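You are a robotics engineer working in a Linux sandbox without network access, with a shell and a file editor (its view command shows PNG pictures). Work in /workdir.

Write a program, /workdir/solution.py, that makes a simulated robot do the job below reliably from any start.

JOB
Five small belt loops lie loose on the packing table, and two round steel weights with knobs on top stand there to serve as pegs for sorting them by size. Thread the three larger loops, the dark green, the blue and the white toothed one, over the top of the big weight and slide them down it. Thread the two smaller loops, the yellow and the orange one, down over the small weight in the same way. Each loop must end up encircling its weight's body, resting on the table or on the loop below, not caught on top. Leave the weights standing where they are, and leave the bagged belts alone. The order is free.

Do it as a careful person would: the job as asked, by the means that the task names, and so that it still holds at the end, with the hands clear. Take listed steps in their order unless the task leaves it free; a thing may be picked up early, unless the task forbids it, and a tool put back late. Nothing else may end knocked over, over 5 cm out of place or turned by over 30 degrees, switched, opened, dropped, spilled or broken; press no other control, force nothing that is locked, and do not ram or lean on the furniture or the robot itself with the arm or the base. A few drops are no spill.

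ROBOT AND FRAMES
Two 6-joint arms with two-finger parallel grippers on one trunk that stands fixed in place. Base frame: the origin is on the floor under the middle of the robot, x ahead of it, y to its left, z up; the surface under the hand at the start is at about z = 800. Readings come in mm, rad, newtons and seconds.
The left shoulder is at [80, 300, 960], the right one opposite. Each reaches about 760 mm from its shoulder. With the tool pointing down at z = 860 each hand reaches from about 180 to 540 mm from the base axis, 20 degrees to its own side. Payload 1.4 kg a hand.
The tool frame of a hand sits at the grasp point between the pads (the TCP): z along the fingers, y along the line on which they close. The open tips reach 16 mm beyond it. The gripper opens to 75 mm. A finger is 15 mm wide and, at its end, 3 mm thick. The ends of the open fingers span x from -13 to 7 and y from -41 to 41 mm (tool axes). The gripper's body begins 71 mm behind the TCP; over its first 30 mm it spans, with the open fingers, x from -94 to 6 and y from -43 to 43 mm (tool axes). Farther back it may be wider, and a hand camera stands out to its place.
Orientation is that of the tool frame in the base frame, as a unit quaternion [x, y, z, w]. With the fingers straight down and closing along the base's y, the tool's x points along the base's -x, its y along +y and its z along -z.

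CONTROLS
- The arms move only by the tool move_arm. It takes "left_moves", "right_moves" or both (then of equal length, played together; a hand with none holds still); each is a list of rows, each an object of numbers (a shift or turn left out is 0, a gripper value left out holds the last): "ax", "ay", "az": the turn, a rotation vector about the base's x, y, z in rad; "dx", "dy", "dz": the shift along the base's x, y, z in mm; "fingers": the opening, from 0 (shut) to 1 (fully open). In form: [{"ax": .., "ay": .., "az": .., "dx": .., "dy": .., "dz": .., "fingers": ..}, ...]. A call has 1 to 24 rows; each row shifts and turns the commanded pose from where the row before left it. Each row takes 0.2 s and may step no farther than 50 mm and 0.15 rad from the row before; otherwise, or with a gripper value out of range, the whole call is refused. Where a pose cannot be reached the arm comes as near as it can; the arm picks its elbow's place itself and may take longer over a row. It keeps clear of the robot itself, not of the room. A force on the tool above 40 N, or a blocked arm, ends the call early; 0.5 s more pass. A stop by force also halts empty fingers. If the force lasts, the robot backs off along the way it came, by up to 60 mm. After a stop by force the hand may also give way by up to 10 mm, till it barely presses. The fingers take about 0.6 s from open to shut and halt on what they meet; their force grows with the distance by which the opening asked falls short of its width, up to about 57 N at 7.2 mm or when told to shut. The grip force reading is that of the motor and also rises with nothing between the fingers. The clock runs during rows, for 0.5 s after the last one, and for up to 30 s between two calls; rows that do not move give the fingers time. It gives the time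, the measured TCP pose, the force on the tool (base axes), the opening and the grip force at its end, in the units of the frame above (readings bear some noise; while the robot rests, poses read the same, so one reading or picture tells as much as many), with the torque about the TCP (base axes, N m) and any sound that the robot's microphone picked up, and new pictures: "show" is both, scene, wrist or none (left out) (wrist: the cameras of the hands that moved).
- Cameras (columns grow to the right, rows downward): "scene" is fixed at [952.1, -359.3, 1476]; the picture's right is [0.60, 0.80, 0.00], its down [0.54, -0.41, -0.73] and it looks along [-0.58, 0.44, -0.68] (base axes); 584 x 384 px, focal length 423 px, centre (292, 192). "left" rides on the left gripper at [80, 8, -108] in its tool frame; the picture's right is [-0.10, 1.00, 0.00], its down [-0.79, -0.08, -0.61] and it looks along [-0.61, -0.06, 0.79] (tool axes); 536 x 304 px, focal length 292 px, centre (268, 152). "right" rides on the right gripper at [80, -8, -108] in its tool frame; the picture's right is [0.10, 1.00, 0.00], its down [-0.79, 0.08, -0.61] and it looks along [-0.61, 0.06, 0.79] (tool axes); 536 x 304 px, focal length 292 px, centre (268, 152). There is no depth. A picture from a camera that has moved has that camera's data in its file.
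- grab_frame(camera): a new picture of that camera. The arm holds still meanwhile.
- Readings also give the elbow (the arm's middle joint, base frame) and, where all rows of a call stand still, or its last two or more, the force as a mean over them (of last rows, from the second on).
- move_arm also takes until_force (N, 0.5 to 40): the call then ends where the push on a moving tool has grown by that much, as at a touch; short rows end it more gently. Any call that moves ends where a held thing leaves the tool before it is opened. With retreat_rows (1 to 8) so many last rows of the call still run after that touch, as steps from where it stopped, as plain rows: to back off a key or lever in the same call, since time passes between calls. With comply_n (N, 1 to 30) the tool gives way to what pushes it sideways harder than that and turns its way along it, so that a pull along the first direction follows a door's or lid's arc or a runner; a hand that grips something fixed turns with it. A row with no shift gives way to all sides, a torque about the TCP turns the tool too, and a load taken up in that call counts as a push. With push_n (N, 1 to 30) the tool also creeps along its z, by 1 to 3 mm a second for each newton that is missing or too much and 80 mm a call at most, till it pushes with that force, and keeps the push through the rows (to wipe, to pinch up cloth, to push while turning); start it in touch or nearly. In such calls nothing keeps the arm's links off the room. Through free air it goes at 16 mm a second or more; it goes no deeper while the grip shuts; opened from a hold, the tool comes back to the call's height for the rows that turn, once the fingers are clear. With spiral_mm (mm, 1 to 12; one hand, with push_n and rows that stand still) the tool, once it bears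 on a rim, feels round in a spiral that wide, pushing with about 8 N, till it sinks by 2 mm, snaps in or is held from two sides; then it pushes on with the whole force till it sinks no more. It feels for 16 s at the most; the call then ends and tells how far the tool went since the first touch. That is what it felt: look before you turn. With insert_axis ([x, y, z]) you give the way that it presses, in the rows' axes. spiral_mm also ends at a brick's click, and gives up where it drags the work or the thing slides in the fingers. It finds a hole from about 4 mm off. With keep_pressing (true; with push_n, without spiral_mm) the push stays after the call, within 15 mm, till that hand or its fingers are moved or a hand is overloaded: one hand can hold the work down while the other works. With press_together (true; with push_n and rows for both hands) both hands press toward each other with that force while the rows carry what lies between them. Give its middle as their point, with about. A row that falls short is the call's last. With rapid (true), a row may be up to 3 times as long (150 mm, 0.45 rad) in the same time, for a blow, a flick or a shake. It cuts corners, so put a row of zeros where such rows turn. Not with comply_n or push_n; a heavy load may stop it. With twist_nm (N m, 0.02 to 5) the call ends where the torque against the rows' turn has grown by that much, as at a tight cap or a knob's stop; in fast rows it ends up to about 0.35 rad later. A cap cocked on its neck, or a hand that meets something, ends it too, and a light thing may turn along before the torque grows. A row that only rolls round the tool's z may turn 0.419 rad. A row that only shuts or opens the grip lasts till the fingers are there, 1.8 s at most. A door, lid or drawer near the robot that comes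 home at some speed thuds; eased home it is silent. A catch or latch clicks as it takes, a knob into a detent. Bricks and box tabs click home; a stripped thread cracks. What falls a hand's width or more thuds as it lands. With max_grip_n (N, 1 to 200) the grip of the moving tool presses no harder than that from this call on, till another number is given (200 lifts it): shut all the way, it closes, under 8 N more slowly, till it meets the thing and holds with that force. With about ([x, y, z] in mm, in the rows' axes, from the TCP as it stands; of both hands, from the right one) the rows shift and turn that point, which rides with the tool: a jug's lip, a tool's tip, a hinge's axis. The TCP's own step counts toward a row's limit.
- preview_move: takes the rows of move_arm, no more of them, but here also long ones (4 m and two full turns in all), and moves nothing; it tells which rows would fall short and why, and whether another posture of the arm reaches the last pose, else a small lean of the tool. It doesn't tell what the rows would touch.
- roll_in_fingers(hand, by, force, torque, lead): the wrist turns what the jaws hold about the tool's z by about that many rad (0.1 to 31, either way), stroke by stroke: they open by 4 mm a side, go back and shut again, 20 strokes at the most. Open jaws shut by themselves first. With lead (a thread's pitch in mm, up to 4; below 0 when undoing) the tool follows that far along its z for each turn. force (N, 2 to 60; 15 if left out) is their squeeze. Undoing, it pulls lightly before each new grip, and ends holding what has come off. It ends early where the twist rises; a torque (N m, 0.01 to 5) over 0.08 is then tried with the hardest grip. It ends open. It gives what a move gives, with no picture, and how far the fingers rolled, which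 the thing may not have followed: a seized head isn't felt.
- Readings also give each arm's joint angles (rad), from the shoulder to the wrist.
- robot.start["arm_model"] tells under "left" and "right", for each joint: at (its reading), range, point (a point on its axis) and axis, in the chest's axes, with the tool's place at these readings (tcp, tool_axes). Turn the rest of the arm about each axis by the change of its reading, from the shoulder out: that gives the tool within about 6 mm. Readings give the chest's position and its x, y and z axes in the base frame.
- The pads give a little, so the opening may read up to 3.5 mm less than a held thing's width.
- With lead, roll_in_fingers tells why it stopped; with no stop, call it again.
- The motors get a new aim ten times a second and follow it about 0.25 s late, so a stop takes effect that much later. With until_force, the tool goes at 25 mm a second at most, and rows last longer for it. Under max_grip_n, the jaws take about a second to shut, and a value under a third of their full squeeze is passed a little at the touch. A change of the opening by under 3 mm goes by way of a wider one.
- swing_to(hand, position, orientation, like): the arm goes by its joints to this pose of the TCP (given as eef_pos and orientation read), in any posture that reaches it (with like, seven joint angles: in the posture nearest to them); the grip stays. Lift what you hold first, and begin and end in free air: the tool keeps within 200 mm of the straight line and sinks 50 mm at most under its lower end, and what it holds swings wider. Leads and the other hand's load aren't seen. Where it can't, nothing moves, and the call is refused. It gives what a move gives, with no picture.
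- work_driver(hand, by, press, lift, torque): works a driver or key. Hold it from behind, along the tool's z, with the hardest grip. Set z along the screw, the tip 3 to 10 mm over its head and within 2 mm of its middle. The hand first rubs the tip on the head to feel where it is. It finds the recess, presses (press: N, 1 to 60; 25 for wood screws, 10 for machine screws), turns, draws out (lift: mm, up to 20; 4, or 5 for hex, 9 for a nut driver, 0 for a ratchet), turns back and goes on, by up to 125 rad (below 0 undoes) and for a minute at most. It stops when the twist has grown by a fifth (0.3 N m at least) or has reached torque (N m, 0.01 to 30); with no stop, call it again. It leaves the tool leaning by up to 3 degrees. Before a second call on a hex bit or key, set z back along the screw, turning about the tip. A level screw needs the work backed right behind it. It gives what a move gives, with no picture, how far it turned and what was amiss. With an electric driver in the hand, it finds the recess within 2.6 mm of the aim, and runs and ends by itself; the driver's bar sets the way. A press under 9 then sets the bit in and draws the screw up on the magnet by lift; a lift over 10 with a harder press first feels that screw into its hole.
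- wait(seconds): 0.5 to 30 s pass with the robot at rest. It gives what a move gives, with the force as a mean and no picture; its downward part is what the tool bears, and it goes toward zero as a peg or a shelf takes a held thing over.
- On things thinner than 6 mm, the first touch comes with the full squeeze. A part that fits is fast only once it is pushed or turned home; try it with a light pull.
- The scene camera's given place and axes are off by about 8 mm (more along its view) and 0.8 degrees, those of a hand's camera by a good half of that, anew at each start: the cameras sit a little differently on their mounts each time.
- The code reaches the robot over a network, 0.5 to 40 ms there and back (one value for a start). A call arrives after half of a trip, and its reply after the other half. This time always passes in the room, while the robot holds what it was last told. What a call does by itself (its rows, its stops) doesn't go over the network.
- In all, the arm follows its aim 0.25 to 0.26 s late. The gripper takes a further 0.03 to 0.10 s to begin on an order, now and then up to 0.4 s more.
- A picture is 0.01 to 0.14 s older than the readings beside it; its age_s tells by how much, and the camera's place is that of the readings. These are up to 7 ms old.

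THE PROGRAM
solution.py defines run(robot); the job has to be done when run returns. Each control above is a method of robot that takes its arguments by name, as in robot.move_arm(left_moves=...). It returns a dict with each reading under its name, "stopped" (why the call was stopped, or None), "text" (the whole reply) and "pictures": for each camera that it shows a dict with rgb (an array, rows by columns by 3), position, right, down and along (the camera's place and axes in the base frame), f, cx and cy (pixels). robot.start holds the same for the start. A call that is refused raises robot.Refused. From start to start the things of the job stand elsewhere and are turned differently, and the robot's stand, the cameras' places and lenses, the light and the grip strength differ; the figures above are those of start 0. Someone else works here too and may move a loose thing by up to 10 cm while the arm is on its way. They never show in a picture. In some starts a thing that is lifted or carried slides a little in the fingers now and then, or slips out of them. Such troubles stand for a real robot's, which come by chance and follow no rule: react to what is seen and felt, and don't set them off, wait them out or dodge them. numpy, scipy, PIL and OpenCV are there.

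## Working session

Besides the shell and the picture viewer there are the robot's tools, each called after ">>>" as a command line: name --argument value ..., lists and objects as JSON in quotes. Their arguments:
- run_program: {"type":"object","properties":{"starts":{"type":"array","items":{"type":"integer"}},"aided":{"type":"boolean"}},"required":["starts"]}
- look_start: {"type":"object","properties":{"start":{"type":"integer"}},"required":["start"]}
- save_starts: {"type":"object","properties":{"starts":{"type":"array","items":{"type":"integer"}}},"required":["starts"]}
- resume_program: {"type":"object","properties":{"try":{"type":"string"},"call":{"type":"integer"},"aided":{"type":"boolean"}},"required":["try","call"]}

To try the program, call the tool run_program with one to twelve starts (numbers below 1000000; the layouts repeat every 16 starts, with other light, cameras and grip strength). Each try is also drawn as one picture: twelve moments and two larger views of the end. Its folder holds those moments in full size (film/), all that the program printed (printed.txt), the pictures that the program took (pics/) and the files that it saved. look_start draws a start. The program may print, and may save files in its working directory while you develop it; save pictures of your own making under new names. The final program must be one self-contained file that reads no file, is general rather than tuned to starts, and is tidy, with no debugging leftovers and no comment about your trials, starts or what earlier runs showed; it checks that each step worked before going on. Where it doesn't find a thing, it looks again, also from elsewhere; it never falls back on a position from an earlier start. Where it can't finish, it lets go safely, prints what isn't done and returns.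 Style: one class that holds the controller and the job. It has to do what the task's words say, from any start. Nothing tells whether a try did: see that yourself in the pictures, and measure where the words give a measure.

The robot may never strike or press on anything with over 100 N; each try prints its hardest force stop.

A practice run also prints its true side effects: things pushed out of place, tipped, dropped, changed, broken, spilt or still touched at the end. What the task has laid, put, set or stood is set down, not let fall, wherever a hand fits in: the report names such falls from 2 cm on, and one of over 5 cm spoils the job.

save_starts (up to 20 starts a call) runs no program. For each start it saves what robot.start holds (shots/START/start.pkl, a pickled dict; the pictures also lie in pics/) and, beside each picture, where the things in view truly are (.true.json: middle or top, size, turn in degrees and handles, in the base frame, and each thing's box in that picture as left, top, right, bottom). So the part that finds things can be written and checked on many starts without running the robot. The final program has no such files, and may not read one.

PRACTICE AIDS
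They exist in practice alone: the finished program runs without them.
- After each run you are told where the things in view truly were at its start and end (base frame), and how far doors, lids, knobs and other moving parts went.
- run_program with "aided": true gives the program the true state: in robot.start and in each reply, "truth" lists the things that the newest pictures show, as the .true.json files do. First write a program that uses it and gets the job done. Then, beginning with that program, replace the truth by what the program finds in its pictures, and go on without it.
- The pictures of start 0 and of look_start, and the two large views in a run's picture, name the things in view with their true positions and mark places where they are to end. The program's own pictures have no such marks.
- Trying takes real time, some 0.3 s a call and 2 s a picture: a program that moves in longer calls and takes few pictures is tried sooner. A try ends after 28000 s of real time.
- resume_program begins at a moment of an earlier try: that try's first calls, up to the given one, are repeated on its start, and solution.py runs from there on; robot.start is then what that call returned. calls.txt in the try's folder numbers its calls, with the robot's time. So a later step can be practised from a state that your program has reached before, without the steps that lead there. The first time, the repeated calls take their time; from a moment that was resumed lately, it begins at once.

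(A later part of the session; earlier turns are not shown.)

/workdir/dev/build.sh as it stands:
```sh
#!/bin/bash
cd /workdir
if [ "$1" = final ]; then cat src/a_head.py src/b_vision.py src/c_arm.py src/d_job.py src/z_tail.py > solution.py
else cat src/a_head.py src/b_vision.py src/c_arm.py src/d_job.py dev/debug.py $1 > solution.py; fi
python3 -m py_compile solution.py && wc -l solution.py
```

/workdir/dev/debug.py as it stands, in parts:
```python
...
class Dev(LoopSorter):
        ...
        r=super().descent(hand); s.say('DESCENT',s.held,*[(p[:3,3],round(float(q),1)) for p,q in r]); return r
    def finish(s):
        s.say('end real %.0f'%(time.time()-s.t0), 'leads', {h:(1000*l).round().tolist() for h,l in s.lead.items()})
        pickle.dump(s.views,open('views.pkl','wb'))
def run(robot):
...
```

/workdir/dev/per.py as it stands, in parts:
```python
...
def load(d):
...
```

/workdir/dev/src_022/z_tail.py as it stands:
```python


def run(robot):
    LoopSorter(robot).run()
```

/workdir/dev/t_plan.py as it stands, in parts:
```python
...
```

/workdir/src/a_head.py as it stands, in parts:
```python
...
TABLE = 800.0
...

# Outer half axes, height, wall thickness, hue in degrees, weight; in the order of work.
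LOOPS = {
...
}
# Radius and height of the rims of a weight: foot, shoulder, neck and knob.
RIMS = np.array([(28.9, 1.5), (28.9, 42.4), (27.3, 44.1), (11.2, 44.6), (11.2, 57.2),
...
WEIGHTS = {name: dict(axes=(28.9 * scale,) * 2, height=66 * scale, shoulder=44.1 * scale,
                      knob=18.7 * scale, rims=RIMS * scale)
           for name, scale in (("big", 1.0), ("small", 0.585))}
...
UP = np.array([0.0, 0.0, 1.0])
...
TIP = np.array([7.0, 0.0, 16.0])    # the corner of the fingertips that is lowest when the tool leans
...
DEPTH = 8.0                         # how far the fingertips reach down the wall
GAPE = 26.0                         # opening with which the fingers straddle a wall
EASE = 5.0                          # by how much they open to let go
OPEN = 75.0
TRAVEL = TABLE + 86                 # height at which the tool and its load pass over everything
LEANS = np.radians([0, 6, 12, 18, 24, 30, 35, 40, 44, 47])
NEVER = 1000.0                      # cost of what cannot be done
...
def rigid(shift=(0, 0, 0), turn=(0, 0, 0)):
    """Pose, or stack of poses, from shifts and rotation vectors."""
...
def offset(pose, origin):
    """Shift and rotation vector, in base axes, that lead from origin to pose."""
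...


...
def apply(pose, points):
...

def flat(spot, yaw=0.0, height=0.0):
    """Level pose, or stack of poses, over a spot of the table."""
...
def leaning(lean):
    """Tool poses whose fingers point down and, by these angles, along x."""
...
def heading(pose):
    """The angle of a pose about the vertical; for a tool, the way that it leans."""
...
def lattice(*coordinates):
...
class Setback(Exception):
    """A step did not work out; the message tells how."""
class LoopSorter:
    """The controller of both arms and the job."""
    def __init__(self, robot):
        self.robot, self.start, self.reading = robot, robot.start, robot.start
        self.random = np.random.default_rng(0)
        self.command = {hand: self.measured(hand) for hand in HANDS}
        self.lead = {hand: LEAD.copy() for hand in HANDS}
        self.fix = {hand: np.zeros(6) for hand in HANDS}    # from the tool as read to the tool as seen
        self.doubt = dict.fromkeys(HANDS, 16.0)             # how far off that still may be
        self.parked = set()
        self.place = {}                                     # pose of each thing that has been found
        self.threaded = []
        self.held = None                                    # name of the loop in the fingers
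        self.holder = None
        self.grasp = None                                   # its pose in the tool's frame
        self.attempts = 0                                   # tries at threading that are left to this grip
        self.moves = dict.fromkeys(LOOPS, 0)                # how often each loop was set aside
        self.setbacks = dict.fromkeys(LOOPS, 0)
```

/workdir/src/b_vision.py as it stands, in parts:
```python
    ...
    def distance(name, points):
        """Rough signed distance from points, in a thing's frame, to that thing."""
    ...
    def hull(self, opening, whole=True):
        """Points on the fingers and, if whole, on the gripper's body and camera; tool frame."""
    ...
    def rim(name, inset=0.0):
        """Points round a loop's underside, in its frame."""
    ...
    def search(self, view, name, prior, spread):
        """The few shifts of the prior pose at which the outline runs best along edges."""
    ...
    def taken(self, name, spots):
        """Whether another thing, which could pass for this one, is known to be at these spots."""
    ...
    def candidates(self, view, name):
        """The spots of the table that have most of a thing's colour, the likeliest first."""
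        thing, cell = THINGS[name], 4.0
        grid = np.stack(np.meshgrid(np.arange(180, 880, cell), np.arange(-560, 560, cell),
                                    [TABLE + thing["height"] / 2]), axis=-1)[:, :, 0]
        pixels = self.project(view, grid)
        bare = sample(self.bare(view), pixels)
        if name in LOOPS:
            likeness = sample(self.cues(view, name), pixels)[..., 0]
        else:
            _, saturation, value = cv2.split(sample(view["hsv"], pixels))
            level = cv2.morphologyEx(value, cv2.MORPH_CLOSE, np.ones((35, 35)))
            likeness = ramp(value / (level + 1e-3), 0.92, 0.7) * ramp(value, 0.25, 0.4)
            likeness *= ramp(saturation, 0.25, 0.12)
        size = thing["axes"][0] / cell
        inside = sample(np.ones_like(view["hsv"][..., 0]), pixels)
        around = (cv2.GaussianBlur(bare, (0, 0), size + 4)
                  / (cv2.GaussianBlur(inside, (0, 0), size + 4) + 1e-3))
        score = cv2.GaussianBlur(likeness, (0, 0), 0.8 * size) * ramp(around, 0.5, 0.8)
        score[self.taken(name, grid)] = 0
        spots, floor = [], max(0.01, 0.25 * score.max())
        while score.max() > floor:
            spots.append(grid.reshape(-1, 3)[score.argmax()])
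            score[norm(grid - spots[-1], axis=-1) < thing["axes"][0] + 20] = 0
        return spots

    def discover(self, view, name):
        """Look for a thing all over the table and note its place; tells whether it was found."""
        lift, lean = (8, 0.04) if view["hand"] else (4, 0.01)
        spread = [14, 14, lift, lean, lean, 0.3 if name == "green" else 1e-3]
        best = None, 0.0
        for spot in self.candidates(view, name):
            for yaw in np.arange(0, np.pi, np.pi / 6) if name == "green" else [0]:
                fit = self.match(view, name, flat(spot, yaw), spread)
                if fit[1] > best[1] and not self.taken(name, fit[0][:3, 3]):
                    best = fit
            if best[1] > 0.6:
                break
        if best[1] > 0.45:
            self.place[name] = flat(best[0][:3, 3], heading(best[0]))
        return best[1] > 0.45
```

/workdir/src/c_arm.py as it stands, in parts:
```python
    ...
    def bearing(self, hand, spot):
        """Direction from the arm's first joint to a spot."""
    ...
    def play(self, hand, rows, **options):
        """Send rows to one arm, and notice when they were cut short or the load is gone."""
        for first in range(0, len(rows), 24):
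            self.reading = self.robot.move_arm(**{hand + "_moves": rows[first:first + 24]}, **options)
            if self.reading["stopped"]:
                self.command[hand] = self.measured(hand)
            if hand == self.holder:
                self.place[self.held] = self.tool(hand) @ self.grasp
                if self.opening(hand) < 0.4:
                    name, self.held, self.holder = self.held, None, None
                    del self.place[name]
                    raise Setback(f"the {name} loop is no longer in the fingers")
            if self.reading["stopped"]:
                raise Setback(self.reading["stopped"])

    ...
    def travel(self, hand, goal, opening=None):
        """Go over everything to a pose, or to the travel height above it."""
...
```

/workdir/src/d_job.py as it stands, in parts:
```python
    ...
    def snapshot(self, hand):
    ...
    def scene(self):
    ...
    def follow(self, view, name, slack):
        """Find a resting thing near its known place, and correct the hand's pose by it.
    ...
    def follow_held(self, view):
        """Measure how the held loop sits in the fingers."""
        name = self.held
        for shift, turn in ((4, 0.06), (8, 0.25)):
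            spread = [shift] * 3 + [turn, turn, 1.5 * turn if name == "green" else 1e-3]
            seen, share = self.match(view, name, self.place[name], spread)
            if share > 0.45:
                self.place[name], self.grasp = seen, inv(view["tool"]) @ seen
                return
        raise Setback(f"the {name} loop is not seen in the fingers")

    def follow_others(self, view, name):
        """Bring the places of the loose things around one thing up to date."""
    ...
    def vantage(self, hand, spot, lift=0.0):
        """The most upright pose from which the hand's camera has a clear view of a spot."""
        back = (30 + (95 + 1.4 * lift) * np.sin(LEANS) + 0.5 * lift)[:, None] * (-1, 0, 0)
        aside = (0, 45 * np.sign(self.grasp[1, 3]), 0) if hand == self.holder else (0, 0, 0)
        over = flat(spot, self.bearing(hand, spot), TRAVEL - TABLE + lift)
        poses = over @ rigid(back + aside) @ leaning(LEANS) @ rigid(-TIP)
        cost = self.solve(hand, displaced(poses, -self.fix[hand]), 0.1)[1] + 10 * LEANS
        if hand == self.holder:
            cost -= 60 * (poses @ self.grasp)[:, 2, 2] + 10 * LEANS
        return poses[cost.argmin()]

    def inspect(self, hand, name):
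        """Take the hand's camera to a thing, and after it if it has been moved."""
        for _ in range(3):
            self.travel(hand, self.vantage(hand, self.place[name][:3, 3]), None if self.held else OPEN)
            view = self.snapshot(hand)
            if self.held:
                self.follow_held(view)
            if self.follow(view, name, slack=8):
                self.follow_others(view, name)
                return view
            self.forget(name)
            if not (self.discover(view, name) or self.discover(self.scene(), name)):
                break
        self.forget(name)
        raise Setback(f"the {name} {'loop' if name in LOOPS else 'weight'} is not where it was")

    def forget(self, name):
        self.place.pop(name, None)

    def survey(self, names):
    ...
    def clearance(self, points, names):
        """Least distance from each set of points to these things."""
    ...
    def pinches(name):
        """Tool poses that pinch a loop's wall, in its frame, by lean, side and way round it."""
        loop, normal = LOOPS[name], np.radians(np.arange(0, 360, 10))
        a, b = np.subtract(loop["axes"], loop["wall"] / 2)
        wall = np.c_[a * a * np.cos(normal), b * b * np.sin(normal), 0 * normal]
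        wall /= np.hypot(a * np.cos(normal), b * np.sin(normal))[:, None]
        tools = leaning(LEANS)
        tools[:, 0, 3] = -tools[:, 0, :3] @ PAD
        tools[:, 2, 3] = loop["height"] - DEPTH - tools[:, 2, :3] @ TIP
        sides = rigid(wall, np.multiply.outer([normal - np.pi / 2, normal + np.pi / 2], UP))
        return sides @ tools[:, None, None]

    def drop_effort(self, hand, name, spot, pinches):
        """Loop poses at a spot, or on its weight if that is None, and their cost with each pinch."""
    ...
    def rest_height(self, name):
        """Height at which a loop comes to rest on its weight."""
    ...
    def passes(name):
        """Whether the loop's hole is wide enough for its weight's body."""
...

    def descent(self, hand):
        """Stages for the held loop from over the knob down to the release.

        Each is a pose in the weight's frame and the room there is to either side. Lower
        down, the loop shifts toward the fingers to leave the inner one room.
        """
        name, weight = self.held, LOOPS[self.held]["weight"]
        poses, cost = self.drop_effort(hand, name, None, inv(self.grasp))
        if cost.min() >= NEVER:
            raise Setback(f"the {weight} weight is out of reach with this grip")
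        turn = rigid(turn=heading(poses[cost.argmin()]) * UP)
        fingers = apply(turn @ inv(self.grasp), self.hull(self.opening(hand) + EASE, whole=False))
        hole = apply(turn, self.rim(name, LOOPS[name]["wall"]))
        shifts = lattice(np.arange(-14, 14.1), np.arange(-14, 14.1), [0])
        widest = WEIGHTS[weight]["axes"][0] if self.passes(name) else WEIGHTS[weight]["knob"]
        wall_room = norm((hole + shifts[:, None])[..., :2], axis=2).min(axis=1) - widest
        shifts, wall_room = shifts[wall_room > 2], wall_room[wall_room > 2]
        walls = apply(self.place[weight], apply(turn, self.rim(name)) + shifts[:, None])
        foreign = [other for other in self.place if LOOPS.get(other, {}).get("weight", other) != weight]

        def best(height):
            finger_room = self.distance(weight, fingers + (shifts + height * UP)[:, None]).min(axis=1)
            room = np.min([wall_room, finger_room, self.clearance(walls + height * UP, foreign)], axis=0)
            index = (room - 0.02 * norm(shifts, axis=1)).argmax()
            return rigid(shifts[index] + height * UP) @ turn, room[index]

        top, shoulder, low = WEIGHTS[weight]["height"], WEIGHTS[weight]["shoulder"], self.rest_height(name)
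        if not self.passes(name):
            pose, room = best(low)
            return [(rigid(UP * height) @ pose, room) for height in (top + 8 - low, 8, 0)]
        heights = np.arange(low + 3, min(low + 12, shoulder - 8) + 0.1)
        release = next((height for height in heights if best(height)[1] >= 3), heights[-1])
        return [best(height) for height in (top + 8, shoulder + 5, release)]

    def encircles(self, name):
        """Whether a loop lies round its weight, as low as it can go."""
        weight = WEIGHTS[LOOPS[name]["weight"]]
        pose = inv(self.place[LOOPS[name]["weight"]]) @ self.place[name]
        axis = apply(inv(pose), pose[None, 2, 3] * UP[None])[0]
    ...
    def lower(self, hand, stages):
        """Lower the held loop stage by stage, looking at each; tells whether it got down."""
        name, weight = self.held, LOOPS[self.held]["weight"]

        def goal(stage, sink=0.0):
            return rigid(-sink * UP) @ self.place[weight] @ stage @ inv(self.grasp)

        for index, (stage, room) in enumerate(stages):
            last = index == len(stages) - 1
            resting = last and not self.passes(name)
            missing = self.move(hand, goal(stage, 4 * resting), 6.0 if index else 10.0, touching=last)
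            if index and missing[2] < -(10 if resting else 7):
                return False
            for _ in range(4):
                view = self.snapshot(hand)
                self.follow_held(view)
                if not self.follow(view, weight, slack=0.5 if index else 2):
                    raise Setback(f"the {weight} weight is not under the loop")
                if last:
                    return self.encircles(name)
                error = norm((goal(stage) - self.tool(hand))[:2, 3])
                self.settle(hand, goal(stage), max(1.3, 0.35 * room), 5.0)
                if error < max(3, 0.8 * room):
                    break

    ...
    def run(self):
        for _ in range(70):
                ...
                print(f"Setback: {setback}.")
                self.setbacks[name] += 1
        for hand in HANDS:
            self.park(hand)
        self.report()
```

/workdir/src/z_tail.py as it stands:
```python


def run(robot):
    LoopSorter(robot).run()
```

```bash
cd /workdir; cat > dev/ed.py <<'E'
A,B,C,D=['/workdir/src/'+n for n in ('a_head.py','b_vision.py','c_arm.py','d_job.py')]
def sub(path, old, new):
    s=open(path).read(); assert s.count(old)==1,(path,old[:60],s.count(old)); open(path,'w').write(s.replace(old,new))
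def method(path, name, new):
    import re
    s=open(path).read(); i=s.index('    def %s('%name)
    m=re.search(r'\n\n(    def |    @static|    # ---)|\Z', s[i:]); j=i+m.start()
    open(path,'w').write(s[:i]+new.strip('\n')+(s[j:] if j<len(s) else '\n'))
E
python3 - <<'E'
exec(open('dev/ed.py').read())
s=open(A).read(); i=s.index('# Outer half axes'); j=s.index('# Radius and height of the rims')
open(A,'w').write(s[:i]+'''# The loops in the order of work: outer half axes, height, wall thickness, how much of the
# visible hole is not to be counted on, hue in degrees, and the weight that each goes on.
LOOPS = {
    "blue": dict(axes=(45, 45), height=15.5, wall=2.3, sag=5.7, hue=212, weight="big"),
    "white": dict(axes=(45, 45), height=16.0, wall=3.7, sag=5.2, hue=215, weight="big"),
    "orange": dict(axes=(27, 27), height=7.6, wall=2.3, sag=3.3, hue=22, weight="small"),
    "yellow": dict(axes=(30, 30), height=11.8, wall=2.3, sag=3.7, hue=48, weight="small"),
    "green": dict(axes=(41.5, 24.7), height=12.6, wall=2.3, sag=0.7, hue=140, weight="big"),
}
'''+s[j:])
sub(A,'GAPE = 26.0','GAPE = 30.0')
sub(B,'''        score[self.taken(name, grid)] = 0
''','''        too_far = norm(grid - view["pose"][:3, 3], axis=-1) > (430 if view["hand"] else np.inf)
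        score[self.taken(name, grid) | too_far] = 0
''')
sub(D,'loop["wall"] / 2)','loop["wall"] / 2 + loop["sag"])')
method(D,'descent','''
    def descent(self, hand):
        """Stages for the held loop from over the knob down to the release.

        Each is a pose in the weight's frame and the room there is to either side. Lower
        down, the loop shifts toward the fingers to leave the inner one room.
        """
        name, weight, pinch = self.held, LOOPS[self.held]["weight"], inv(self.grasp)
        poses, cost = self.drop_effort(hand, name, None, pinch)
        if cost.min() >= NEVER:
            raise Setback(f"the {weight} weight is out of reach with this grip")
        turn = rigid(turn=heading(poses[cost.argmin()]) * UP)
        # The fingers are on the wall, which places them better than the camera's mount does.
        pinches = self.pinches(name).reshape(-1, 4, 4)
        pinch[:3, 3] = pinches[norm(offset(pinches, pinch) * np.repeat((1, 100), 3), axis=1).argmin(), :3, 3]
        fingers = apply(turn @ pinch, self.hull(2.0, whole=False))
        hole = apply(turn, self.rim(name, LOOPS[name]["wall"] + LOOPS[name]["sag"]))
        shifts = lattice(np.arange(-8, 8.1, 0.5), np.arange(-8, 8.1, 0.5), [0])
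        widest = WEIGHTS[weight]["axes"][0] if self.passes(name) else WEIGHTS[weight]["knob"]
        wall_room = norm((hole + shifts[:, None])[..., :2], axis=2).min(axis=1) - widest
        shifts, wall_room = shifts[wall_room > 0.5], wall_room[wall_room > 0.5]
        walls = apply(self.place[weight], apply(turn, self.rim(name)) + shifts[:, None])
        foreign = [other for other in self.place if LOOPS.get(other, {}).get("weight", other) != weight]

        def best(height):
            finger_room = self.distance(weight, fingers + (shifts + height * UP)[:, None]).min(axis=1)
            room = np.min([wall_room, finger_room, self.clearance(walls + height * UP, foreign)], axis=0)
            index = (room - 0.02 * norm(shifts, axis=1)).argmax()
            return rigid(shifts[index] + height * UP) @ turn, room[index]

        top, shoulder, low = WEIGHTS[weight]["height"], WEIGHTS[weight]["shoulder"], self.rest_height(name)
        if not self.passes(name):
            pose, room = best(low)
            return [(rigid(UP * height) @ pose, room) for height in (top + 8 - low, 8, 0)]
        heights = np.arange(low + 3, min(low + 12, shoulder - 8) + 0.1)
        release = next((height for height in heights if best(height)[1] >= 2), heights[-1])
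        return [best(height) for height in (top + 8, shoulder + 5, release)]
''')
sub(D,'''            if index and missing[2] < -(10 if resting else 7):
''','''            if index == 1 and missing[2] < -7:
''')
sub(D,'''                    return self.encircles(name)
''','''                    fall = self.place[name][2, 3] - TABLE - self.rest_height(name)
                    return self.encircles(name) and (fall < 18 or not self.attempts)
''')
sub(D,'''        back = (30 + (95 + 1.4 * lift) * np.sin(LEANS) + 0.5 * lift)[:, None] * (-1, 0, 0)
        aside = (0, 45 * np.sign(self.grasp[1, 3]), 0) if hand == self.holder else (0, 0, 0)
        over = flat(spot, self.bearing(hand, spot), TRAVEL - TABLE + lift)
        poses = over @ rigid(back + aside) @ leaning(LEANS) @ rigid(-TIP)
''','''        back = 30 + (80 + 1.4 * lift) * np.sin(LEANS) + 0.5 * lift
        aside = (45 + 65 * np.sin(LEANS)) * (np.sign(self.grasp[1, 3]) if hand == self.holder else 0)
        over = flat(spot, self.bearing(hand, spot), TRAVEL - TABLE + lift)
        poses = over @ rigid(np.c_[-back, aside, 0 * back]) @ leaning(LEANS) @ rigid(-TIP)
''')
method(D,'inspect','''
    def inspect(self, hand, name):
        """Take the hand's camera to a thing, and after it if it has been moved."""
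        for lift in (0, 40, 0):
            known = self.place[name]
            self.travel(hand, self.vantage(hand, known[:3, 3], lift), None if self.held else OPEN)
            view = self.snapshot(hand)
            if self.held:
                self.follow_held(view)
            if self.follow(view, name, slack=8):
                self.follow_others(view, name)
                return view
            self.forget(name)
            if not (self.discover(view, name) or self.discover(self.scene(), name)):
                self.place[name] = known
        self.forget(name)
        raise Setback(f"the {name} {'loop' if name in LOOPS else 'weight'} is not where it was")
''')
sub(D,'''        for shift, turn in ((4, 0.06), (8, 0.25)):''','''        for shift, turn in ((5, 0.06), (10, 0.25)):''')
sub(D,'''                self.setbacks[name] += 1
''','''                self.setbacks[name] += 1
                if not self.held and name not in self.threaded:
                    self.forget(name)
                if self.setbacks[name] % 3 == 0:
                    self.forget(LOOPS[name]["weight"])
''')
sub('dev/debug.py','''    def finish(s):
''','''    def finish(s):
        s.scene()
''')
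E
dev/build.sh; python3 dev/t_plan.py | cut -c1-150
cat > dev/t_re.py <<'E'
# re-discover weights / loops in later scene views of runs
import sys,pickle,glob,time
sys.path.insert(0,'.'); from solution import *
class R: pass
r=R(); r.start=pickle.load(open('shots/0/start.pkl','rb'))
for d in sorted(glob.glob('runs/%s_*'%sys.argv[1])):
    V=[e for e in pickle.load(open(d+'/views.pkl','rb')) if not e['hand']]
    for e in V[1:][-int(sys.argv[2]):]:
        out=[]
        for k in WEIGHTS:
            S=LoopSorter(r); S.place={a:b for a,b in e['place'].items() if a!=k}; S.threaded=e['threaded']; S.held=e['held']
            v=S.view(e['pic']); sh=[]; m=S.match
            def mm(*a): q=m(*a); sh.append(round(q[1],2)); return q
            S.match=mm; ok=S.discover(v,k)
            out.append('%s %s %s'%(k,sh,ok and k in e['place'] and (S.place[k]-e['place'][k])[:2,3]))
        print(d[5:],e['n'],len(e['threaded']),*out)
E
python3 dev/t_re.py 023 2
```

```text
1048 solution.py
0 bl r L35 e23 6/12 | wh l L24 e-1 4/18 | or l L30 e-0 4/12 | ye l L30 e-0 4/11 | gr r L35 e25 2/44 2s
1 bl r L35 e-1 6/12 | wh r L35 e-1 4/18 | or l L18 e-2 4/12 | ye l L24 e-2 4/11 | gr r L47 e209 0/44 1s
2 bl r L30 e-5 6/12 | wh r L30 e-5 4/18 | or l L0 e-36 4/12 | ye l L6 e-35 4/11 | gr r L30 e3 0/44 1s
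3 bl r L24 e-3 7/12 | wh r L24 e-3 5/18 | or l L0 e-46 4/12 | ye l L0 e-46 4/11 | gr r L24 e1 0/44 1s
4 bl l L24 e4 7/12 | wh l L24 e-2 4/18 | or l L18 e-6 4/12 | ye l L18 e-6 4/11 | gr r L47 e49 0/44 1s
5 bl r L35 e8 6/12 | wh l L35 e-1 4/18 | or l L18 e-14 4/12 | ye l L18 e-14 4/11 | gr r L35 e10 0/44 1s
6 bl r L35 e-5 6/12 | wh r L35 e-5 4/18 | or l L35 e-5 4/12 | ye l L35 e-5 4/11 | gr r L35 e-4 0/44 1s
7 bl r L24 e-0 7/12 | wh r L30 e-0 4/18 | or l L0 e-44 4/12 | ye l L0 e-44 4/11 | gr r L35 e20 0/44 1s
8 bl r L0 e-29 8/12 | wh r L0 e-29 5/20 | or l L0 e-50 4/12 | ye l L0 e-50 4/11 | gr r L12 e-25 0/44 1s
9 bl r L40 e-3 5/12 | wh r L40 e-3 4/18 | or l L24 e-6 4/12 | ye l L30 e0 4/11 | gr r L47 e9 0/44 1s
10 bl r L30 e-3 6/12['white'] | wh r L30 e-3 4/18 | or l L24 e-4 4/12 | ye l L24 e-4 4/11 | gr r L40 e42 0/44 1s
11 bl l L24 e4 7/12 | wh l L0 e-33 5/20 | or l L0 e-50 4/12 | ye l L0 e-50 4/11 | gr r L30 e35 2/44 1s
12 bl r L30 e12 6/12 | wh l L24 e-5 5/18 | or l L12 e-18 4/12 | ye l L12 e-18 4/11 | gr r L30 e15 0/44 1s
13 bl r L35 e1 6/12 | wh l L30 e-5 4/18 | or l L24 e-2 4/12 | ye l L24 e-2 4/11 | gr r L35 e11 0/44 1s
14 bl l L40 e-3 5/12 | wh l L40 e-3 4/18 | or l L24 e-3 4/12 | ye l L24 e-3 4/11 | gr r L44 e0 2/44 1s
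15 bl l L35 e0 6/12 | wh l L35 e-0 4/18 | or l L0 e-49 4/12 | ye l L0 e-48 4/11 | gr r L47 e25 2/44 1s
023_start1 32 4 big [0.73] [-3.3 -1.9] small [0.54, 0.67] [-7.7  3.3]
023_start1 34 4 big [0.68] [-3.8 -1.4] small [0.52, 0.66] [-7.7  3.6]
023_start10 34 4 big [0.74] [-0.9 -0.6] small [0.5, 0.37, 0.49, 0.41, 0.5, 0.6, 0.47, 0.51, 0.51, 0.61] [175.2  96.3]
023_start10 38 4 big [0.78] [-320.  -235.9] small [0.6, 0.56, 0.39, 0.38, 0.33, 0.34, 0.5, 0.3, 0.59, 0.34, 0.48, 0.62] [125.6  66.7]
023_start3 78 3 big [0.38, 0.47, 0.49, 0.49, 0.39, 0.45, 0.44, 0.4, 0.22, 0.36, 0.68] [ 0.  -1.6] small [0.74] [-2.7  0.1]
023_start3 90 3 big [0.39, 0.46, 0.52, 0.51, 0.36, 0.46, 0.44, 0.37, 0.2, 0.38, 0.7] [-0.3 -1.5] small [0.74] [-2.8  0.1]
023_start4 43 2 big [0.76] [-0.3  0.7] small [0.0, 0.53, 0.47, 0.21, 0.56, 0.38, 0.49, 0.45, 0.44, 0.52, 0.55, 0.43, 0.47, 0.47, 0.46, 0.48, 0.7] [-9.3  1. ]
023_start4 58 4 big [0.77] [-1.6  0.5] small [0.0, 0.25, 0.25, 0.5, 0.35, 0.46, 0.46, 0.47, 0.68] [-10.9   2.2]
```

```bash
cd /workdir; python3 - <<'E'
exec(open('dev/ed.py').read())
sub(A,'''        self.threaded = []
''','''        self.last = {}                                      # where each that was lost was last seen
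        self.threaded = []
''')
sub(B,'''        for spot in self.candidates(view, name):
''','''        last = [self.last[name][:3, 3]] if name in WEIGHTS and name in self.last else []
        for spot in last + self.candidates(view, name):
''')
sub(B,'''            if best[1] > 0.6:''','''            if best[1] > 0.63:''')
sub(D,'''        self.place.pop(name, None)
''','''        if name in self.place:
            self.last[name] = self.place.pop(name)
''')
sub(C,'''                    del self.place[name]
''','''                    self.forget(name)
''')
E
dev/build.sh
```

```text
1051 solution.py
```

>>> run_program --starts '[16,19,20,22,23,24,26,27,28,29,30,31]' --aided true

```text
start 16: the program ran to its end; ended at 237 s after 146 calls; force stops 0; side effects: none; picture: runs/024_start16/film.png
truly, at the start (base frame, mm): 60 mm flat belt middle [412.0, 70.0, 806.0], turned -34.0 degrees; check weight middle [592.0, 124.0, 819.0], turned -86.0 degrees; 54 mm flat belt middle [496.0, 207.0, 804.0], turned 77.0 degrees; 90 mm timing belt middle [438.0, -44.0, 808.0], turned 93.0 degrees; check weight middle [528.0, 51.0, 833.0], turned 10.0 degrees; 90 mm flat belt middle [429.0, -193.0, 808.0], turned -157.0 degrees; green belt middle [611.0, -147.0, 806.0], turned 49.0 degrees; packing list middle [790.0, 280.0, 800.0], its own corners [[736.0, 163.0, 800.0], [918.0, 268.0, 801.0], [844.0, 397.0, 800.0], [662.0, 292.0, 800.0]], 100% lying open
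truly, at the end (base frame, mm): 60 mm flat belt middle [590.0, 124.0, 814.0], turned -3.0 degrees; check weight middle [591.0, 119.0, 819.0], turned -81.0 degrees; 54 mm flat belt middle [591.0, 123.0, 804.0], turned 82.0 degrees; 90 mm timing belt middle [523.0, 53.0, 824.0], turned 79.0 degrees; check weight middle [529.0, 51.0, 833.0], turned 10.0 degrees; 90 mm flat belt middle [526.0, 49.0, 808.0], turned -132.0 degrees; green belt middle [530.0, 52.0, 850.0], turned 77.0 degrees
Done: the blue loop lies round the body of the big weight.
Done: the white loop lies round the body of the big weight.
Done: the orange loop lies round the body of the small weight.
Done: the yellow loop lies round the body of the small weight.
Not done in full: the green loop lies round the neck of the big weight, on its shoulder. Its hole is narrower than the body.

start 19: the program ran to its end; ended at 224 s after 144 calls; force stops 0; side effects: none; picture: runs/024_start19/film.png
truly, at the start (base frame, mm): 60 mm flat belt middle [376.0, 67.0, 806.0], turned 85.0 degrees; check weight middle [487.0, 179.0, 819.0], turned -52.0 degrees; 54 mm flat belt middle [354.0, 241.0, 804.0], turned -20.0 degrees; 90 mm timing belt middle [408.0, -72.0, 808.0], turned -27.0 degrees; check weight middle [544.0, -75.0, 833.0], turned 95.0 degrees; 90 mm flat belt middle [432.0, -201.0, 808.0], turned -35.0 degrees; green belt middle [594.0, -248.0, 806.0], turned -85.0 degrees; packing list middle [740.0, 280.0, 800.0], its own corners [[686.0, 163.0, 800.0], [868.0, 268.0, 801.0], [794.0, 397.0, 800.0], [612.0, 292.0, 800.0]], 100% lying open; bag of belts middle [701.0, -562.0, 890.0], turned 93.0 degrees; roll of clear tape middle [640.0, 660.0, 830.0], turned 90.0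 degrees
truly, at the end (base frame, mm): 60 mm flat belt middle [483.0, 177.0, 814.0], turned 101.0 degrees; check weight middle [487.0, 181.0, 819.0], turned -48.0 degrees; 54 mm flat belt middle [486.0, 178.0, 804.0], turned -17.0 degrees; 90 mm timing belt middle [542.0, -79.0, 824.0], turned -62.0 degrees; check weight middle [544.0, -75.0, 833.0], turned 95.0 degrees; 90 mm flat belt middle [542.0, -81.0, 808.0], turned -52.0 degrees; green belt middle [545.0, -75.0, 850.0], turned -62.0 degrees
Setback: the blue loop is not under the hand.
Done: the blue loop lies round the body of the big weight.
Done: the white loop lies round the body of the big weight.
Done: the orange loop lies round the body of the small weight.
Done: the yellow loop lies round the body of the small weight.
Not done in full: the green loop lies round the neck of the big weight, on its shoulder. Its hole is narrower than the body.

start 20: the program ran to its end; ended at 230 s after 142 calls; force stops 0; side effects: none; picture: runs/024_start20/film.png
truly, at the start (base frame, mm): 60 mm flat belt middle [391.0, 122.0, 806.0], turned -33.0 degrees; check weight middle [575.0, 204.0, 819.0], turned -29.0 degrees; 54 mm flat belt middle [449.0, 365.0, 804.0], turned -152.0 degrees; 90 mm timing belt middle [422.0, 14.0, 808.0], turned -71.0 degrees; check weight middle [553.0, 99.0, 833.0], turned 131.0 degrees; 90 mm flat belt middle [418.0, -128.0, 808.0], turned -91.0 degrees; green belt middle [624.0, -116.0, 806.0], turned -7.0 degrees; packing list middle [790.0, 330.0, 800.0], its own corners [[736.0, 213.0, 800.0], [918.0, 318.0, 801.0], [844.0, 447.0, 800.0], [662.0, 342.0, 800.0]], 100% lying open; bag of belts middle [751.0, -512.0, 890.0], turned 93.0 degrees
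truly, at the end (base frame, mm): 60 mm flat belt middle [574.0, 199.0, 814.0], turned 2.0 degrees; check weight middle [577.0, 196.0, 819.0], turned -30.0 degrees; 54 mm flat belt middle [578.0, 200.0, 804.0], turned -168.0 degrees; 90 mm timing belt middle [550.0, 103.0, 824.0], turned -58.0 degrees; check weight middle [553.0, 98.0, 833.0], turned 131.0 degrees; 90 mm flat belt middle [550.0, 106.0, 808.0], turned -58.0 degrees; green belt middle [552.0, 100.0, 850.0], turned -2.0 degrees
Done: the blue loop lies round the body of the big weight.
Done: the white loop lies round the body of the big weight.
Done: the orange loop lies round the body of the small weight.
Done: the yellow loop lies round the body of the small weight.
Not done in full: the green loop lies round the neck of the big weight, on its shoulder. Its hole is narrower than the body.

start 22: the program ran to its end; ended at 244 s after 156 calls; force stops 0; side effects: none; picture: runs/024_start22/film.png
truly, at the start (base frame, mm): 60 mm flat belt middle [447.0, 7.0, 806.0], turned -78.0 degrees; check weight middle [631.0, 130.0, 819.0], turned 3.0 degrees; 54 mm flat belt middle [465.0, 171.0, 804.0], turned 45.0 degrees; 90 mm timing belt middle [466.0, -126.0, 808.0], turned 8.0 degrees; check weight middle [609.0, -88.0, 833.0], turned 73.0 degrees; 90 mm flat belt middle [425.0, -241.0, 808.0], turned 71.0 degrees; green belt middle [617.0, -242.0, 806.0], turned 80.0 degrees
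truly, at the end (base frame, mm): 60 mm flat belt middle [629.0, 128.0, 814.0], turned -57.0 degrees; check weight middle [631.0, 125.0, 819.0], turned 3.0 degrees; 54 mm flat belt middle [631.0, 129.0, 804.0], turned 37.0 degrees; 90 mm timing belt middle [603.0, -87.0, 824.0], turned 34.0 degrees; check weight middle [609.0, -88.0, 833.0], turned 73.0 degrees; 90 mm flat belt middle [604.0, -83.0, 808.0], turned 84.0 degrees; green belt middle [609.0, -83.0, 850.0], turned 95.0 degrees
Setback: the fingers did not close on the wall of the white loop.
Setback: the white loop or its goal is out of reach.
Setback: the white loop or its goal is out of reach.
Done: the blue loop lies round the body of the big weight.
Done: the white loop lies round the body of the big weight.
Done: the orange loop lies round the body of the small weight.
Done: the yellow loop lies round the body of the small weight.
Not done in full: the green loop lies round the neck of the big weight, on its shoulder. Its hole is narrower than the body.

start 23: the program ran to its end; ended at 352 s after 211 calls; force stops 0; side effects: none; picture: runs/024_start23/film.png
truly, at the start (base frame, mm): 60 mm flat belt middle [383.0, 90.0, 806.0], turned -113.0 degrees; check weight middle [466.0, 110.0, 819.0], turned 90.0 degrees; 54 mm flat belt middle [377.0, 322.0, 804.0], turned -71.0 degrees; 90 mm timing belt middle [412.0, -68.0, 808.0], turned 127.0 degrees; check weight middle [545.0, -40.0, 833.0], turned 98.0 degrees; 90 mm flat belt middle [432.0, -205.0, 808.0], turned 87.0 degrees; green belt middle [658.0, -166.0, 806.0], turned -148.0 degrees; packing list middle [740.0, 280.0, 800.0], its own corners [[686.0, 163.0, 800.0], [868.0, 268.0, 801.0], [794.0, 397.0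, 800.0], [612.0, 292.0, 800.0]], 100% lying open; bag of belts middle [701.0, -562.0, 890.0], turned 93.0 degrees
truly, at the end (base frame, mm): 60 mm flat belt middle [383.0, 90.0, 806.0], turned -113.0 degrees; check weight middle [466.0, 110.0, 819.0], turned 90.0 degrees; 54 mm flat belt middle [377.0, 322.0, 804.0], turned -71.0 degrees; 90 mm timing belt middle [540.0, -39.0, 824.0], turned 134.0 degrees; check weight middle [545.0, -40.0, 833.0], turned 99.0 degrees; 90 mm flat belt middle [539.0, -37.0, 808.0], turned 113.0 degrees; green belt middle [543.0, -41.0, 850.0], turned -92.0 degrees; packing list middle [740.0, 280.0, 800.0], its own corners [[686.0, 163.0, 800.0], [868.0, 268.0, 801.0], [794.0, 397.0, 800.0], [612.0, 292.0, 800.0]], 100% lying open
Setback: the fingers came down on something at the orange loop.
Setback: the fingers came down on something at the orange loop.
Setback: the fingers came down on something at the orange loop.
Setback: the fingers came down on something at the yellow loop.
Setback: the fingers came down on something at the yellow loop.
Setback: the fingers came down on something at the yellow loop.
Setback: the fingers came down on something at the yellow loop.
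Setback: the fingers came down on something at the yellow loop.
Setback: the fingers came down on something at the yellow loop.
Setback: the fingers came down on something at the yellow loop.
Setback: the fingers came down on something at the yellow loop.
Setback: the fingers came down on something at the yellow loop.
Setback: the fingers came down on something at the yellow loop.
Setback: the fingers came down on something at the yellow loop.
Done: the blue loop lies round the body of the big weight.
Done: the white loop lies round the body of the big weight.
Not done: the orange loop is not on the small weight.
Not done: the yellow loop is not on the small weight.
Not done in full: the green loop lies round the neck of the big weight, on its shoulder. Its hole is narrower than the body.

start 24: the program ran to its end; ended at 225 s after 135 calls; force stops 0; side effects: none; picture: runs/024_start24/film.png
truly, at the start (base frame, mm): 60 mm flat belt middle [355.0, 78.0, 806.0], turned -78.0 degrees; check weight middle [449.0, 201.0, 819.0], turned 158.0 degrees; 54 mm flat belt middle [350.0, 309.0, 804.0], turned 123.0 degrees; 90 mm timing belt middle [326.0, -44.0, 808.0], turned 122.0 degrees; check weight middle [466.0, -48.0, 833.0], turned -63.0 degrees; 90 mm flat belt middle [400.0, -160.0, 808.0], turned 90.0 degrees; green belt middle [541.0, -226.0, 806.0], turned 143.0 degrees; packing list middle [740.0, 330.0, 800.0], its own corners [[686.0, 213.0, 800.0], [868.0, 318.0, 801.0], [794.0, 447.0, 800.0], [612.0, 342.0, 800.0]], 100% lying open; bag of belts middle [701.0, -512.0, 890.0], turned 93.0 degrees
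truly, at the end (base frame, mm): 60 mm flat belt middle [444.0, 194.0, 814.0], turned -77.0 degrees; check weight middle [448.0, 197.0, 819.0], turned 159.0 degrees; 54 mm flat belt middle [450.0, 200.0, 804.0], turned 114.0 degrees; 90 mm timing belt middle [459.0, -46.0, 824.0], turned 154.0 degrees; check weight middle [466.0, -48.0, 833.0], turned -63.0 degrees; 90 mm flat belt middle [459.0, -49.0, 808.0], turned 147.0 degrees; green belt middle [462.0, -48.0, 850.0], turned 177.0 degrees; bag of belts middle [701.0, -512.0, 890.0], turned 93.0 degrees; packing list middle [740.0, 330.0, 800.0], its own corners [[686.0, 213.0, 800.0], [868.0, 318.0, 801.0], [794.0, 447.0, 800.0], [612.0, 342.0, 800.0]], 100% lying open
Done: the blue loop lies round the body of the big weight.
Done: the white loop lies round the body of the big weight.
Done: the orange loop lies round the body of the small weight.
Done: the yellow loop lies round the body of the small weight.
Not done in full: the green loop lies round the neck of the big weight, on its shoulder. Its hole is narrower than the body.

start 26: the program ran to its end; ended at 508 s after 280 calls; force stops 0; side effects: none; picture: runs/024_start26/film.png
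truly, at the start (base frame, mm): 60 mm flat belt middle [483.0, 44.0, 806.0], turned 32.0 degrees; check weight middle [590.0, 176.0, 819.0], turned -81.0 degrees; 54 mm flat belt middle [417.0, 225.0, 804.0], turned -140.0 degrees; 90 mm timing belt middle [490.0, -70.0, 808.0], turned -83.0 degrees; check weight middle [581.0, -89.0, 833.0], turned 178.0 degrees; 90 mm flat belt middle [501.0, -193.0, 808.0], turned -29.0 degrees; green belt middle [670.0, -154.0, 806.0], turned -6.0 degrees; packing list middle [790.0, 280.0, 800.0], its own corners [[736.0, 163.0, 800.0], [918.0, 268.0, 801.0], [844.0, 397.0, 800.0], [662.0, 292.0, 800.0]], 100% lying open
truly, at the end (base frame, mm): 60 mm flat belt middle [586.0, 165.0, 814.0], turned 26.0 degrees; check weight middle [589.0, 170.0, 819.0], turned -81.0 degrees; 54 mm flat belt middle [590.0, 172.0, 804.0], turned -131.0 degrees; 90 mm timing belt middle [450.0, -305.0, 808.0], turned -104.0 degrees; check weight middle [581.0, -89.0, 833.0], turned 178.0 degrees; 90 mm flat belt middle [575.0, -86.0, 808.0], turned -19.0 degrees; green belt middle [435.0, 285.0, 806.0], turned 87.0 degrees
Setback: the white loop is not seen in the fingers.
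Setback: the white loop is not seen in the fingers.
Setback: the white loop is not seen in the fingers.
Setback: the white loop is not seen in the fingers.
Setback: the white loop is not seen in the fingers.
Setback: the white loop is not seen in the fingers.
Setback: the white loop is not under the hand.
Setback: the right hand did not get where it was sent.
Setback: the right hand did not get where it was sent.
Setback: the right hand did not get where it was sent.
Setback: the big weight is not where it was.
Setback: the big weight is not where it was.
Setback: the big weight is not where it was.
Setback: the big weight is not where it was.
Done: the blue loop lies round the body of the big weight.
Not done: the white loop is not on the big weight.
Done: the orange loop lies round the body of the small weight.
Done: the yellow loop lies round the body of the small weight.
Not done: the green loop is not on the big weight.

start 27: the program ran to its end; ended at 217 s after 142 calls; force stops 0; side effects: none; picture: runs/024_start27/film.png
truly, at the start (base frame, mm): 60 mm flat belt middle [334.0, 149.0, 806.0], turned -54.0 degrees; check weight middle [470.0, 253.0, 819.0], turned 36.0 degrees; 54 mm flat belt middle [390.0, 338.0, 804.0], turned -66.0 degrees; 90 mm timing belt middle [343.0, -37.0, 808.0], turned -168.0 degrees; check weight middle [467.0, 68.0, 833.0], turned -40.0 degrees; 90 mm flat belt middle [384.0, -155.0, 808.0], turned 118.0 degrees; green belt middle [614.0, -95.0, 806.0], turned -160.0 degrees; packing list middle [740.0, 330.0, 800.0], its own corners [[686.0, 213.0, 800.0], [868.0, 318.0, 801.0], [794.0, 447.0, 800.0], [612.0, 342.0, 800.0]], 100% lying open; bag of belts middle [701.0, -512.0, 890.0], turned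 93.0 degrees
truly, at the end (base frame, mm): 60 mm flat belt middle [470.0, 249.0, 814.0], turned -22.0 degrees; check weight middle [470.0, 244.0, 819.0], turned 34.0 degrees; 54 mm flat belt middle [470.0, 246.0, 804.0], turned -63.0 degrees; 90 mm timing belt middle [463.0, 73.0, 824.0], turned -86.0 degrees; check weight middle [467.0, 68.0, 833.0], turned -40.0 degrees; 90 mm flat belt middle [468.0, 76.0, 808.0], turned 128.0 degrees; green belt middle [464.0, 68.0, 850.0], turned -180.0 degrees
Done: the blue loop lies round the body of the big weight.
Done: the white loop lies round the body of the big weight.
Done: the orange loop lies round the body of the small weight.
Done: the yellow loop lies round the body of the small weight.
Not done in full: the green loop lies round the neck of the big weight, on its shoulder. Its hole is narrower than the body.

start 28: the program ran to its end; ended at 267 s after 165 calls; force stops 0; side effects: none; picture: runs/024_start28/film.png
truly, at the start (base frame, mm): 60 mm flat belt middle [406.0, 80.0, 806.0], turned -41.0 degrees; check weight middle [532.0, 142.0, 819.0], turned 9.0 degrees; 54 mm flat belt middle [471.0, 231.0, 804.0], turned 46.0 degrees; 90 mm timing belt middle [379.0, -34.0, 808.0], turned -73.0 degrees; check weight middle [527.0, 33.0, 833.0], turned 150.0 degrees; 90 mm flat belt middle [459.0, -182.0, 808.0], turned 23.0 degrees; green belt middle [602.0, -149.0, 806.0], turned 97.0 degrees; packing list middle [740.0, 280.0, 800.0], its own corners [[686.0, 163.0, 800.0], [868.0, 268.0, 801.0], [794.0, 397.0, 800.0], [612.0, 292.0, 800.0]], 100% lying open; bag of belts middle [701.0, -562.0, 890.0], turned 93.0 degrees
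truly, at the end (base frame, mm): 60 mm flat belt middle [534.0, 144.0, 814.0], turned -8.0 degrees; check weight middle [531.0, 142.0, 819.0], turned 13.0 degrees; 54 mm flat belt middle [531.0, 140.0, 804.0], turned 18.0 degrees; 90 mm timing belt middle [528.0, 29.0, 824.0], turned -77.0 degrees; check weight middle [527.0, 33.0, 833.0], turned 151.0 degrees; 90 mm flat belt middle [526.0, 26.0, 808.0], turned 34.0 degrees; green belt middle [529.0, 33.0, 850.0], turned 132.0 degrees
Setback: the big weight is out of reach with this grip.
Setback: the big weight is out of reach with this grip.
Setback: the big weight is out of reach with this grip.
Done: the blue loop lies round the body of the big weight.
Done: the white loop lies round the body of the big weight.
Done: the orange loop lies round the body of the small weight.
Done: the yellow loop lies round the body of the small weight.
Not done in full: the green loop lies round the neck of the big weight, on its shoulder. Its hole is narrower than the body.

start 29: the program ran to its end; ended at 222 s after 140 calls; force stops 0; side effects: none; picture: runs/024_start29/film.png
truly, at the start (base frame, mm): 60 mm flat belt middle [486.0, 117.0, 806.0], turned 104.0 degrees; check weight middle [572.0, 146.0, 819.0], turned 63.0 degrees; 54 mm flat belt middle [391.0, 205.0, 804.0], turned 33.0 degrees; 90 mm timing belt middle [431.0, -48.0, 808.0], turned 160.0 degrees; check weight middle [549.0, 15.0, 833.0], turned -64.0 degrees; 90 mm flat belt middle [450.0, -160.0, 808.0], turned 90.0 degrees; green belt middle [624.0, -162.0, 806.0], turned 27.0 degrees; packing list middle [790.0, 330.0, 800.0], its own corners [[736.0, 213.0, 800.0], [918.0, 318.0, 801.0], [844.0, 447.0, 800.0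], [662.0, 342.0, 800.0]], 100% lying open; bag of belts middle [751.0, -512.0, 890.0], turned 93.0 degrees
truly, at the end (base frame, mm): 60 mm flat belt middle [570.0, 146.0, 814.0], turned 103.0 degrees; check weight middle [573.0, 149.0, 819.0], turned 64.0 degrees; 54 mm flat belt middle [572.0, 144.0, 804.0], turned 21.0 degrees; 90 mm timing belt middle [546.0, 11.0, 824.0], turned 154.0 degrees; check weight middle [549.0, 16.0, 833.0], turned -64.0 degrees; 90 mm flat belt middle [545.0, 9.0, 808.0], turned 111.0 degrees; green belt middle [549.0, 16.0, 850.0], turned 73.0 degrees
Done: the blue loop lies round the body of the big weight.
Done: the white loop lies round the body of the big weight.
Done: the orange loop lies round the body of the small weight.
Done: the yellow loop lies round the body of the small weight.
Not done in full: the green loop lies round the neck of the big weight, on its shoulder. Its hole is narrower than the body.

start 30: the program ran to its end; ended at 247 s after 154 calls; force stops 0; side effects: none; picture: runs/024_start30/film.png
truly, at the start (base frame, mm): 60 mm flat belt middle [489.0, 103.0, 806.0], turned 173.0 degrees; check weight middle [580.0, 147.0, 819.0], turned -154.0 degrees; 54 mm flat belt middle [405.0, 198.0, 804.0], turned -142.0 degrees; 90 mm timing belt middle [475.0, -24.0, 808.0], turned -29.0 degrees; check weight middle [597.0, 7.0, 833.0], turned 95.0 degrees; 90 mm flat belt middle [397.0, -179.0, 808.0], turned -74.0 degrees; green belt middle [620.0, -173.0, 806.0], turned 68.0 degrees; packing list middle [790.0, 280.0, 800.0], its own corners [[736.0, 163.0, 800.0], [918.0, 268.0, 801.0], [844.0, 397.0, 800.0], [662.0, 292.0, 800.0]], 100% lying open
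truly, at the end (base frame, mm): 60 mm flat belt middle [580.0, 147.0, 814.0], turned -172.0 degrees; check weight middle [584.0, 152.0, 819.0], turned -156.0 degrees; 54 mm flat belt middle [584.0, 148.0, 804.0], turned -158.0 degrees; 90 mm timing belt middle [592.0, 7.0, 824.0], turned -37.0 degrees; check weight middle [597.0, 6.0, 833.0], turned 95.0 degrees; 90 mm flat belt middle [593.0, 12.0, 808.0], turned -50.0 degrees; green belt middle [596.0, 5.0, 850.0], turned 70.0 degrees
Setback: the orange loop is not under the hand.
Done: the blue loop lies round the body of the big weight.
Done: the white loop lies round the body of the big weight.
Done: the orange loop lies round the body of the small weight.
Done: the yellow loop lies round the body of the small weight.
Not done in full: the green loop lies round the neck of the big weight, on its shoulder. Its hole is narrower than the body.

start 31: the program ran to its end; ended at 236 s after 153 calls; force stops 0; side effects: none; picture: runs/024_start31/film.png
truly, at the start (base frame, mm): 60 mm flat belt middle [388.0, 111.0, 806.0], turned -130.0 degrees; check weight middle [490.0, 223.0, 819.0], turned 2.0 degrees; 54 mm flat belt middle [415.0, 240.0, 804.0], turned 99.0 degrees; 90 mm timing belt middle [444.0, 7.0, 808.0], turned -166.0 degrees; check weight middle [574.0, 38.0, 833.0], turned 135.0 degrees; 90 mm flat belt middle [439.0, -139.0, 808.0], turned 169.0 degrees; green belt middle [702.0, -144.0, 806.0], turned 62.0 degrees; packing list middle [790.0, 330.0, 800.0], its own corners [[736.0, 213.0, 800.0], [918.0, 318.0, 801.0], [844.0, 447.0, 800.0], [662.0, 342.0, 800.0]], 100% lying open; bag of belts middle [751.0, -512.0, 890.0], turned 93.0 degrees
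truly, at the end (base frame, mm): 60 mm flat belt middle [488.0, 228.0, 814.0], turned -124.0 degrees; check weight middle [492.0, 232.0, 819.0], turned 1.0 degrees; 54 mm flat belt middle [491.0, 229.0, 804.0], turned 117.0 degrees; 90 mm timing belt middle [569.0, 37.0, 824.0], turned -171.0 degrees; check weight middle [574.0, 38.0, 833.0], turned 135.0 degrees; 90 mm flat belt middle [572.0, 44.0, 808.0], turned -180.0 degrees; green belt middle [573.0, 39.0, 850.0], turned 96.0 degrees
Setback: the orange loop is not under the hand.
Setback: the green loop caught on the big weight.
Done: the blue loop lies round the body of the big weight.
Done: the white loop lies round the body of the big weight.
Done: the orange loop lies round the body of the small weight.
Done: the yellow loop lies round the body of the small weight.
Not done in full: the green loop lies round the neck of the big weight, on its shoulder. Its hole is narrower than the body.
```

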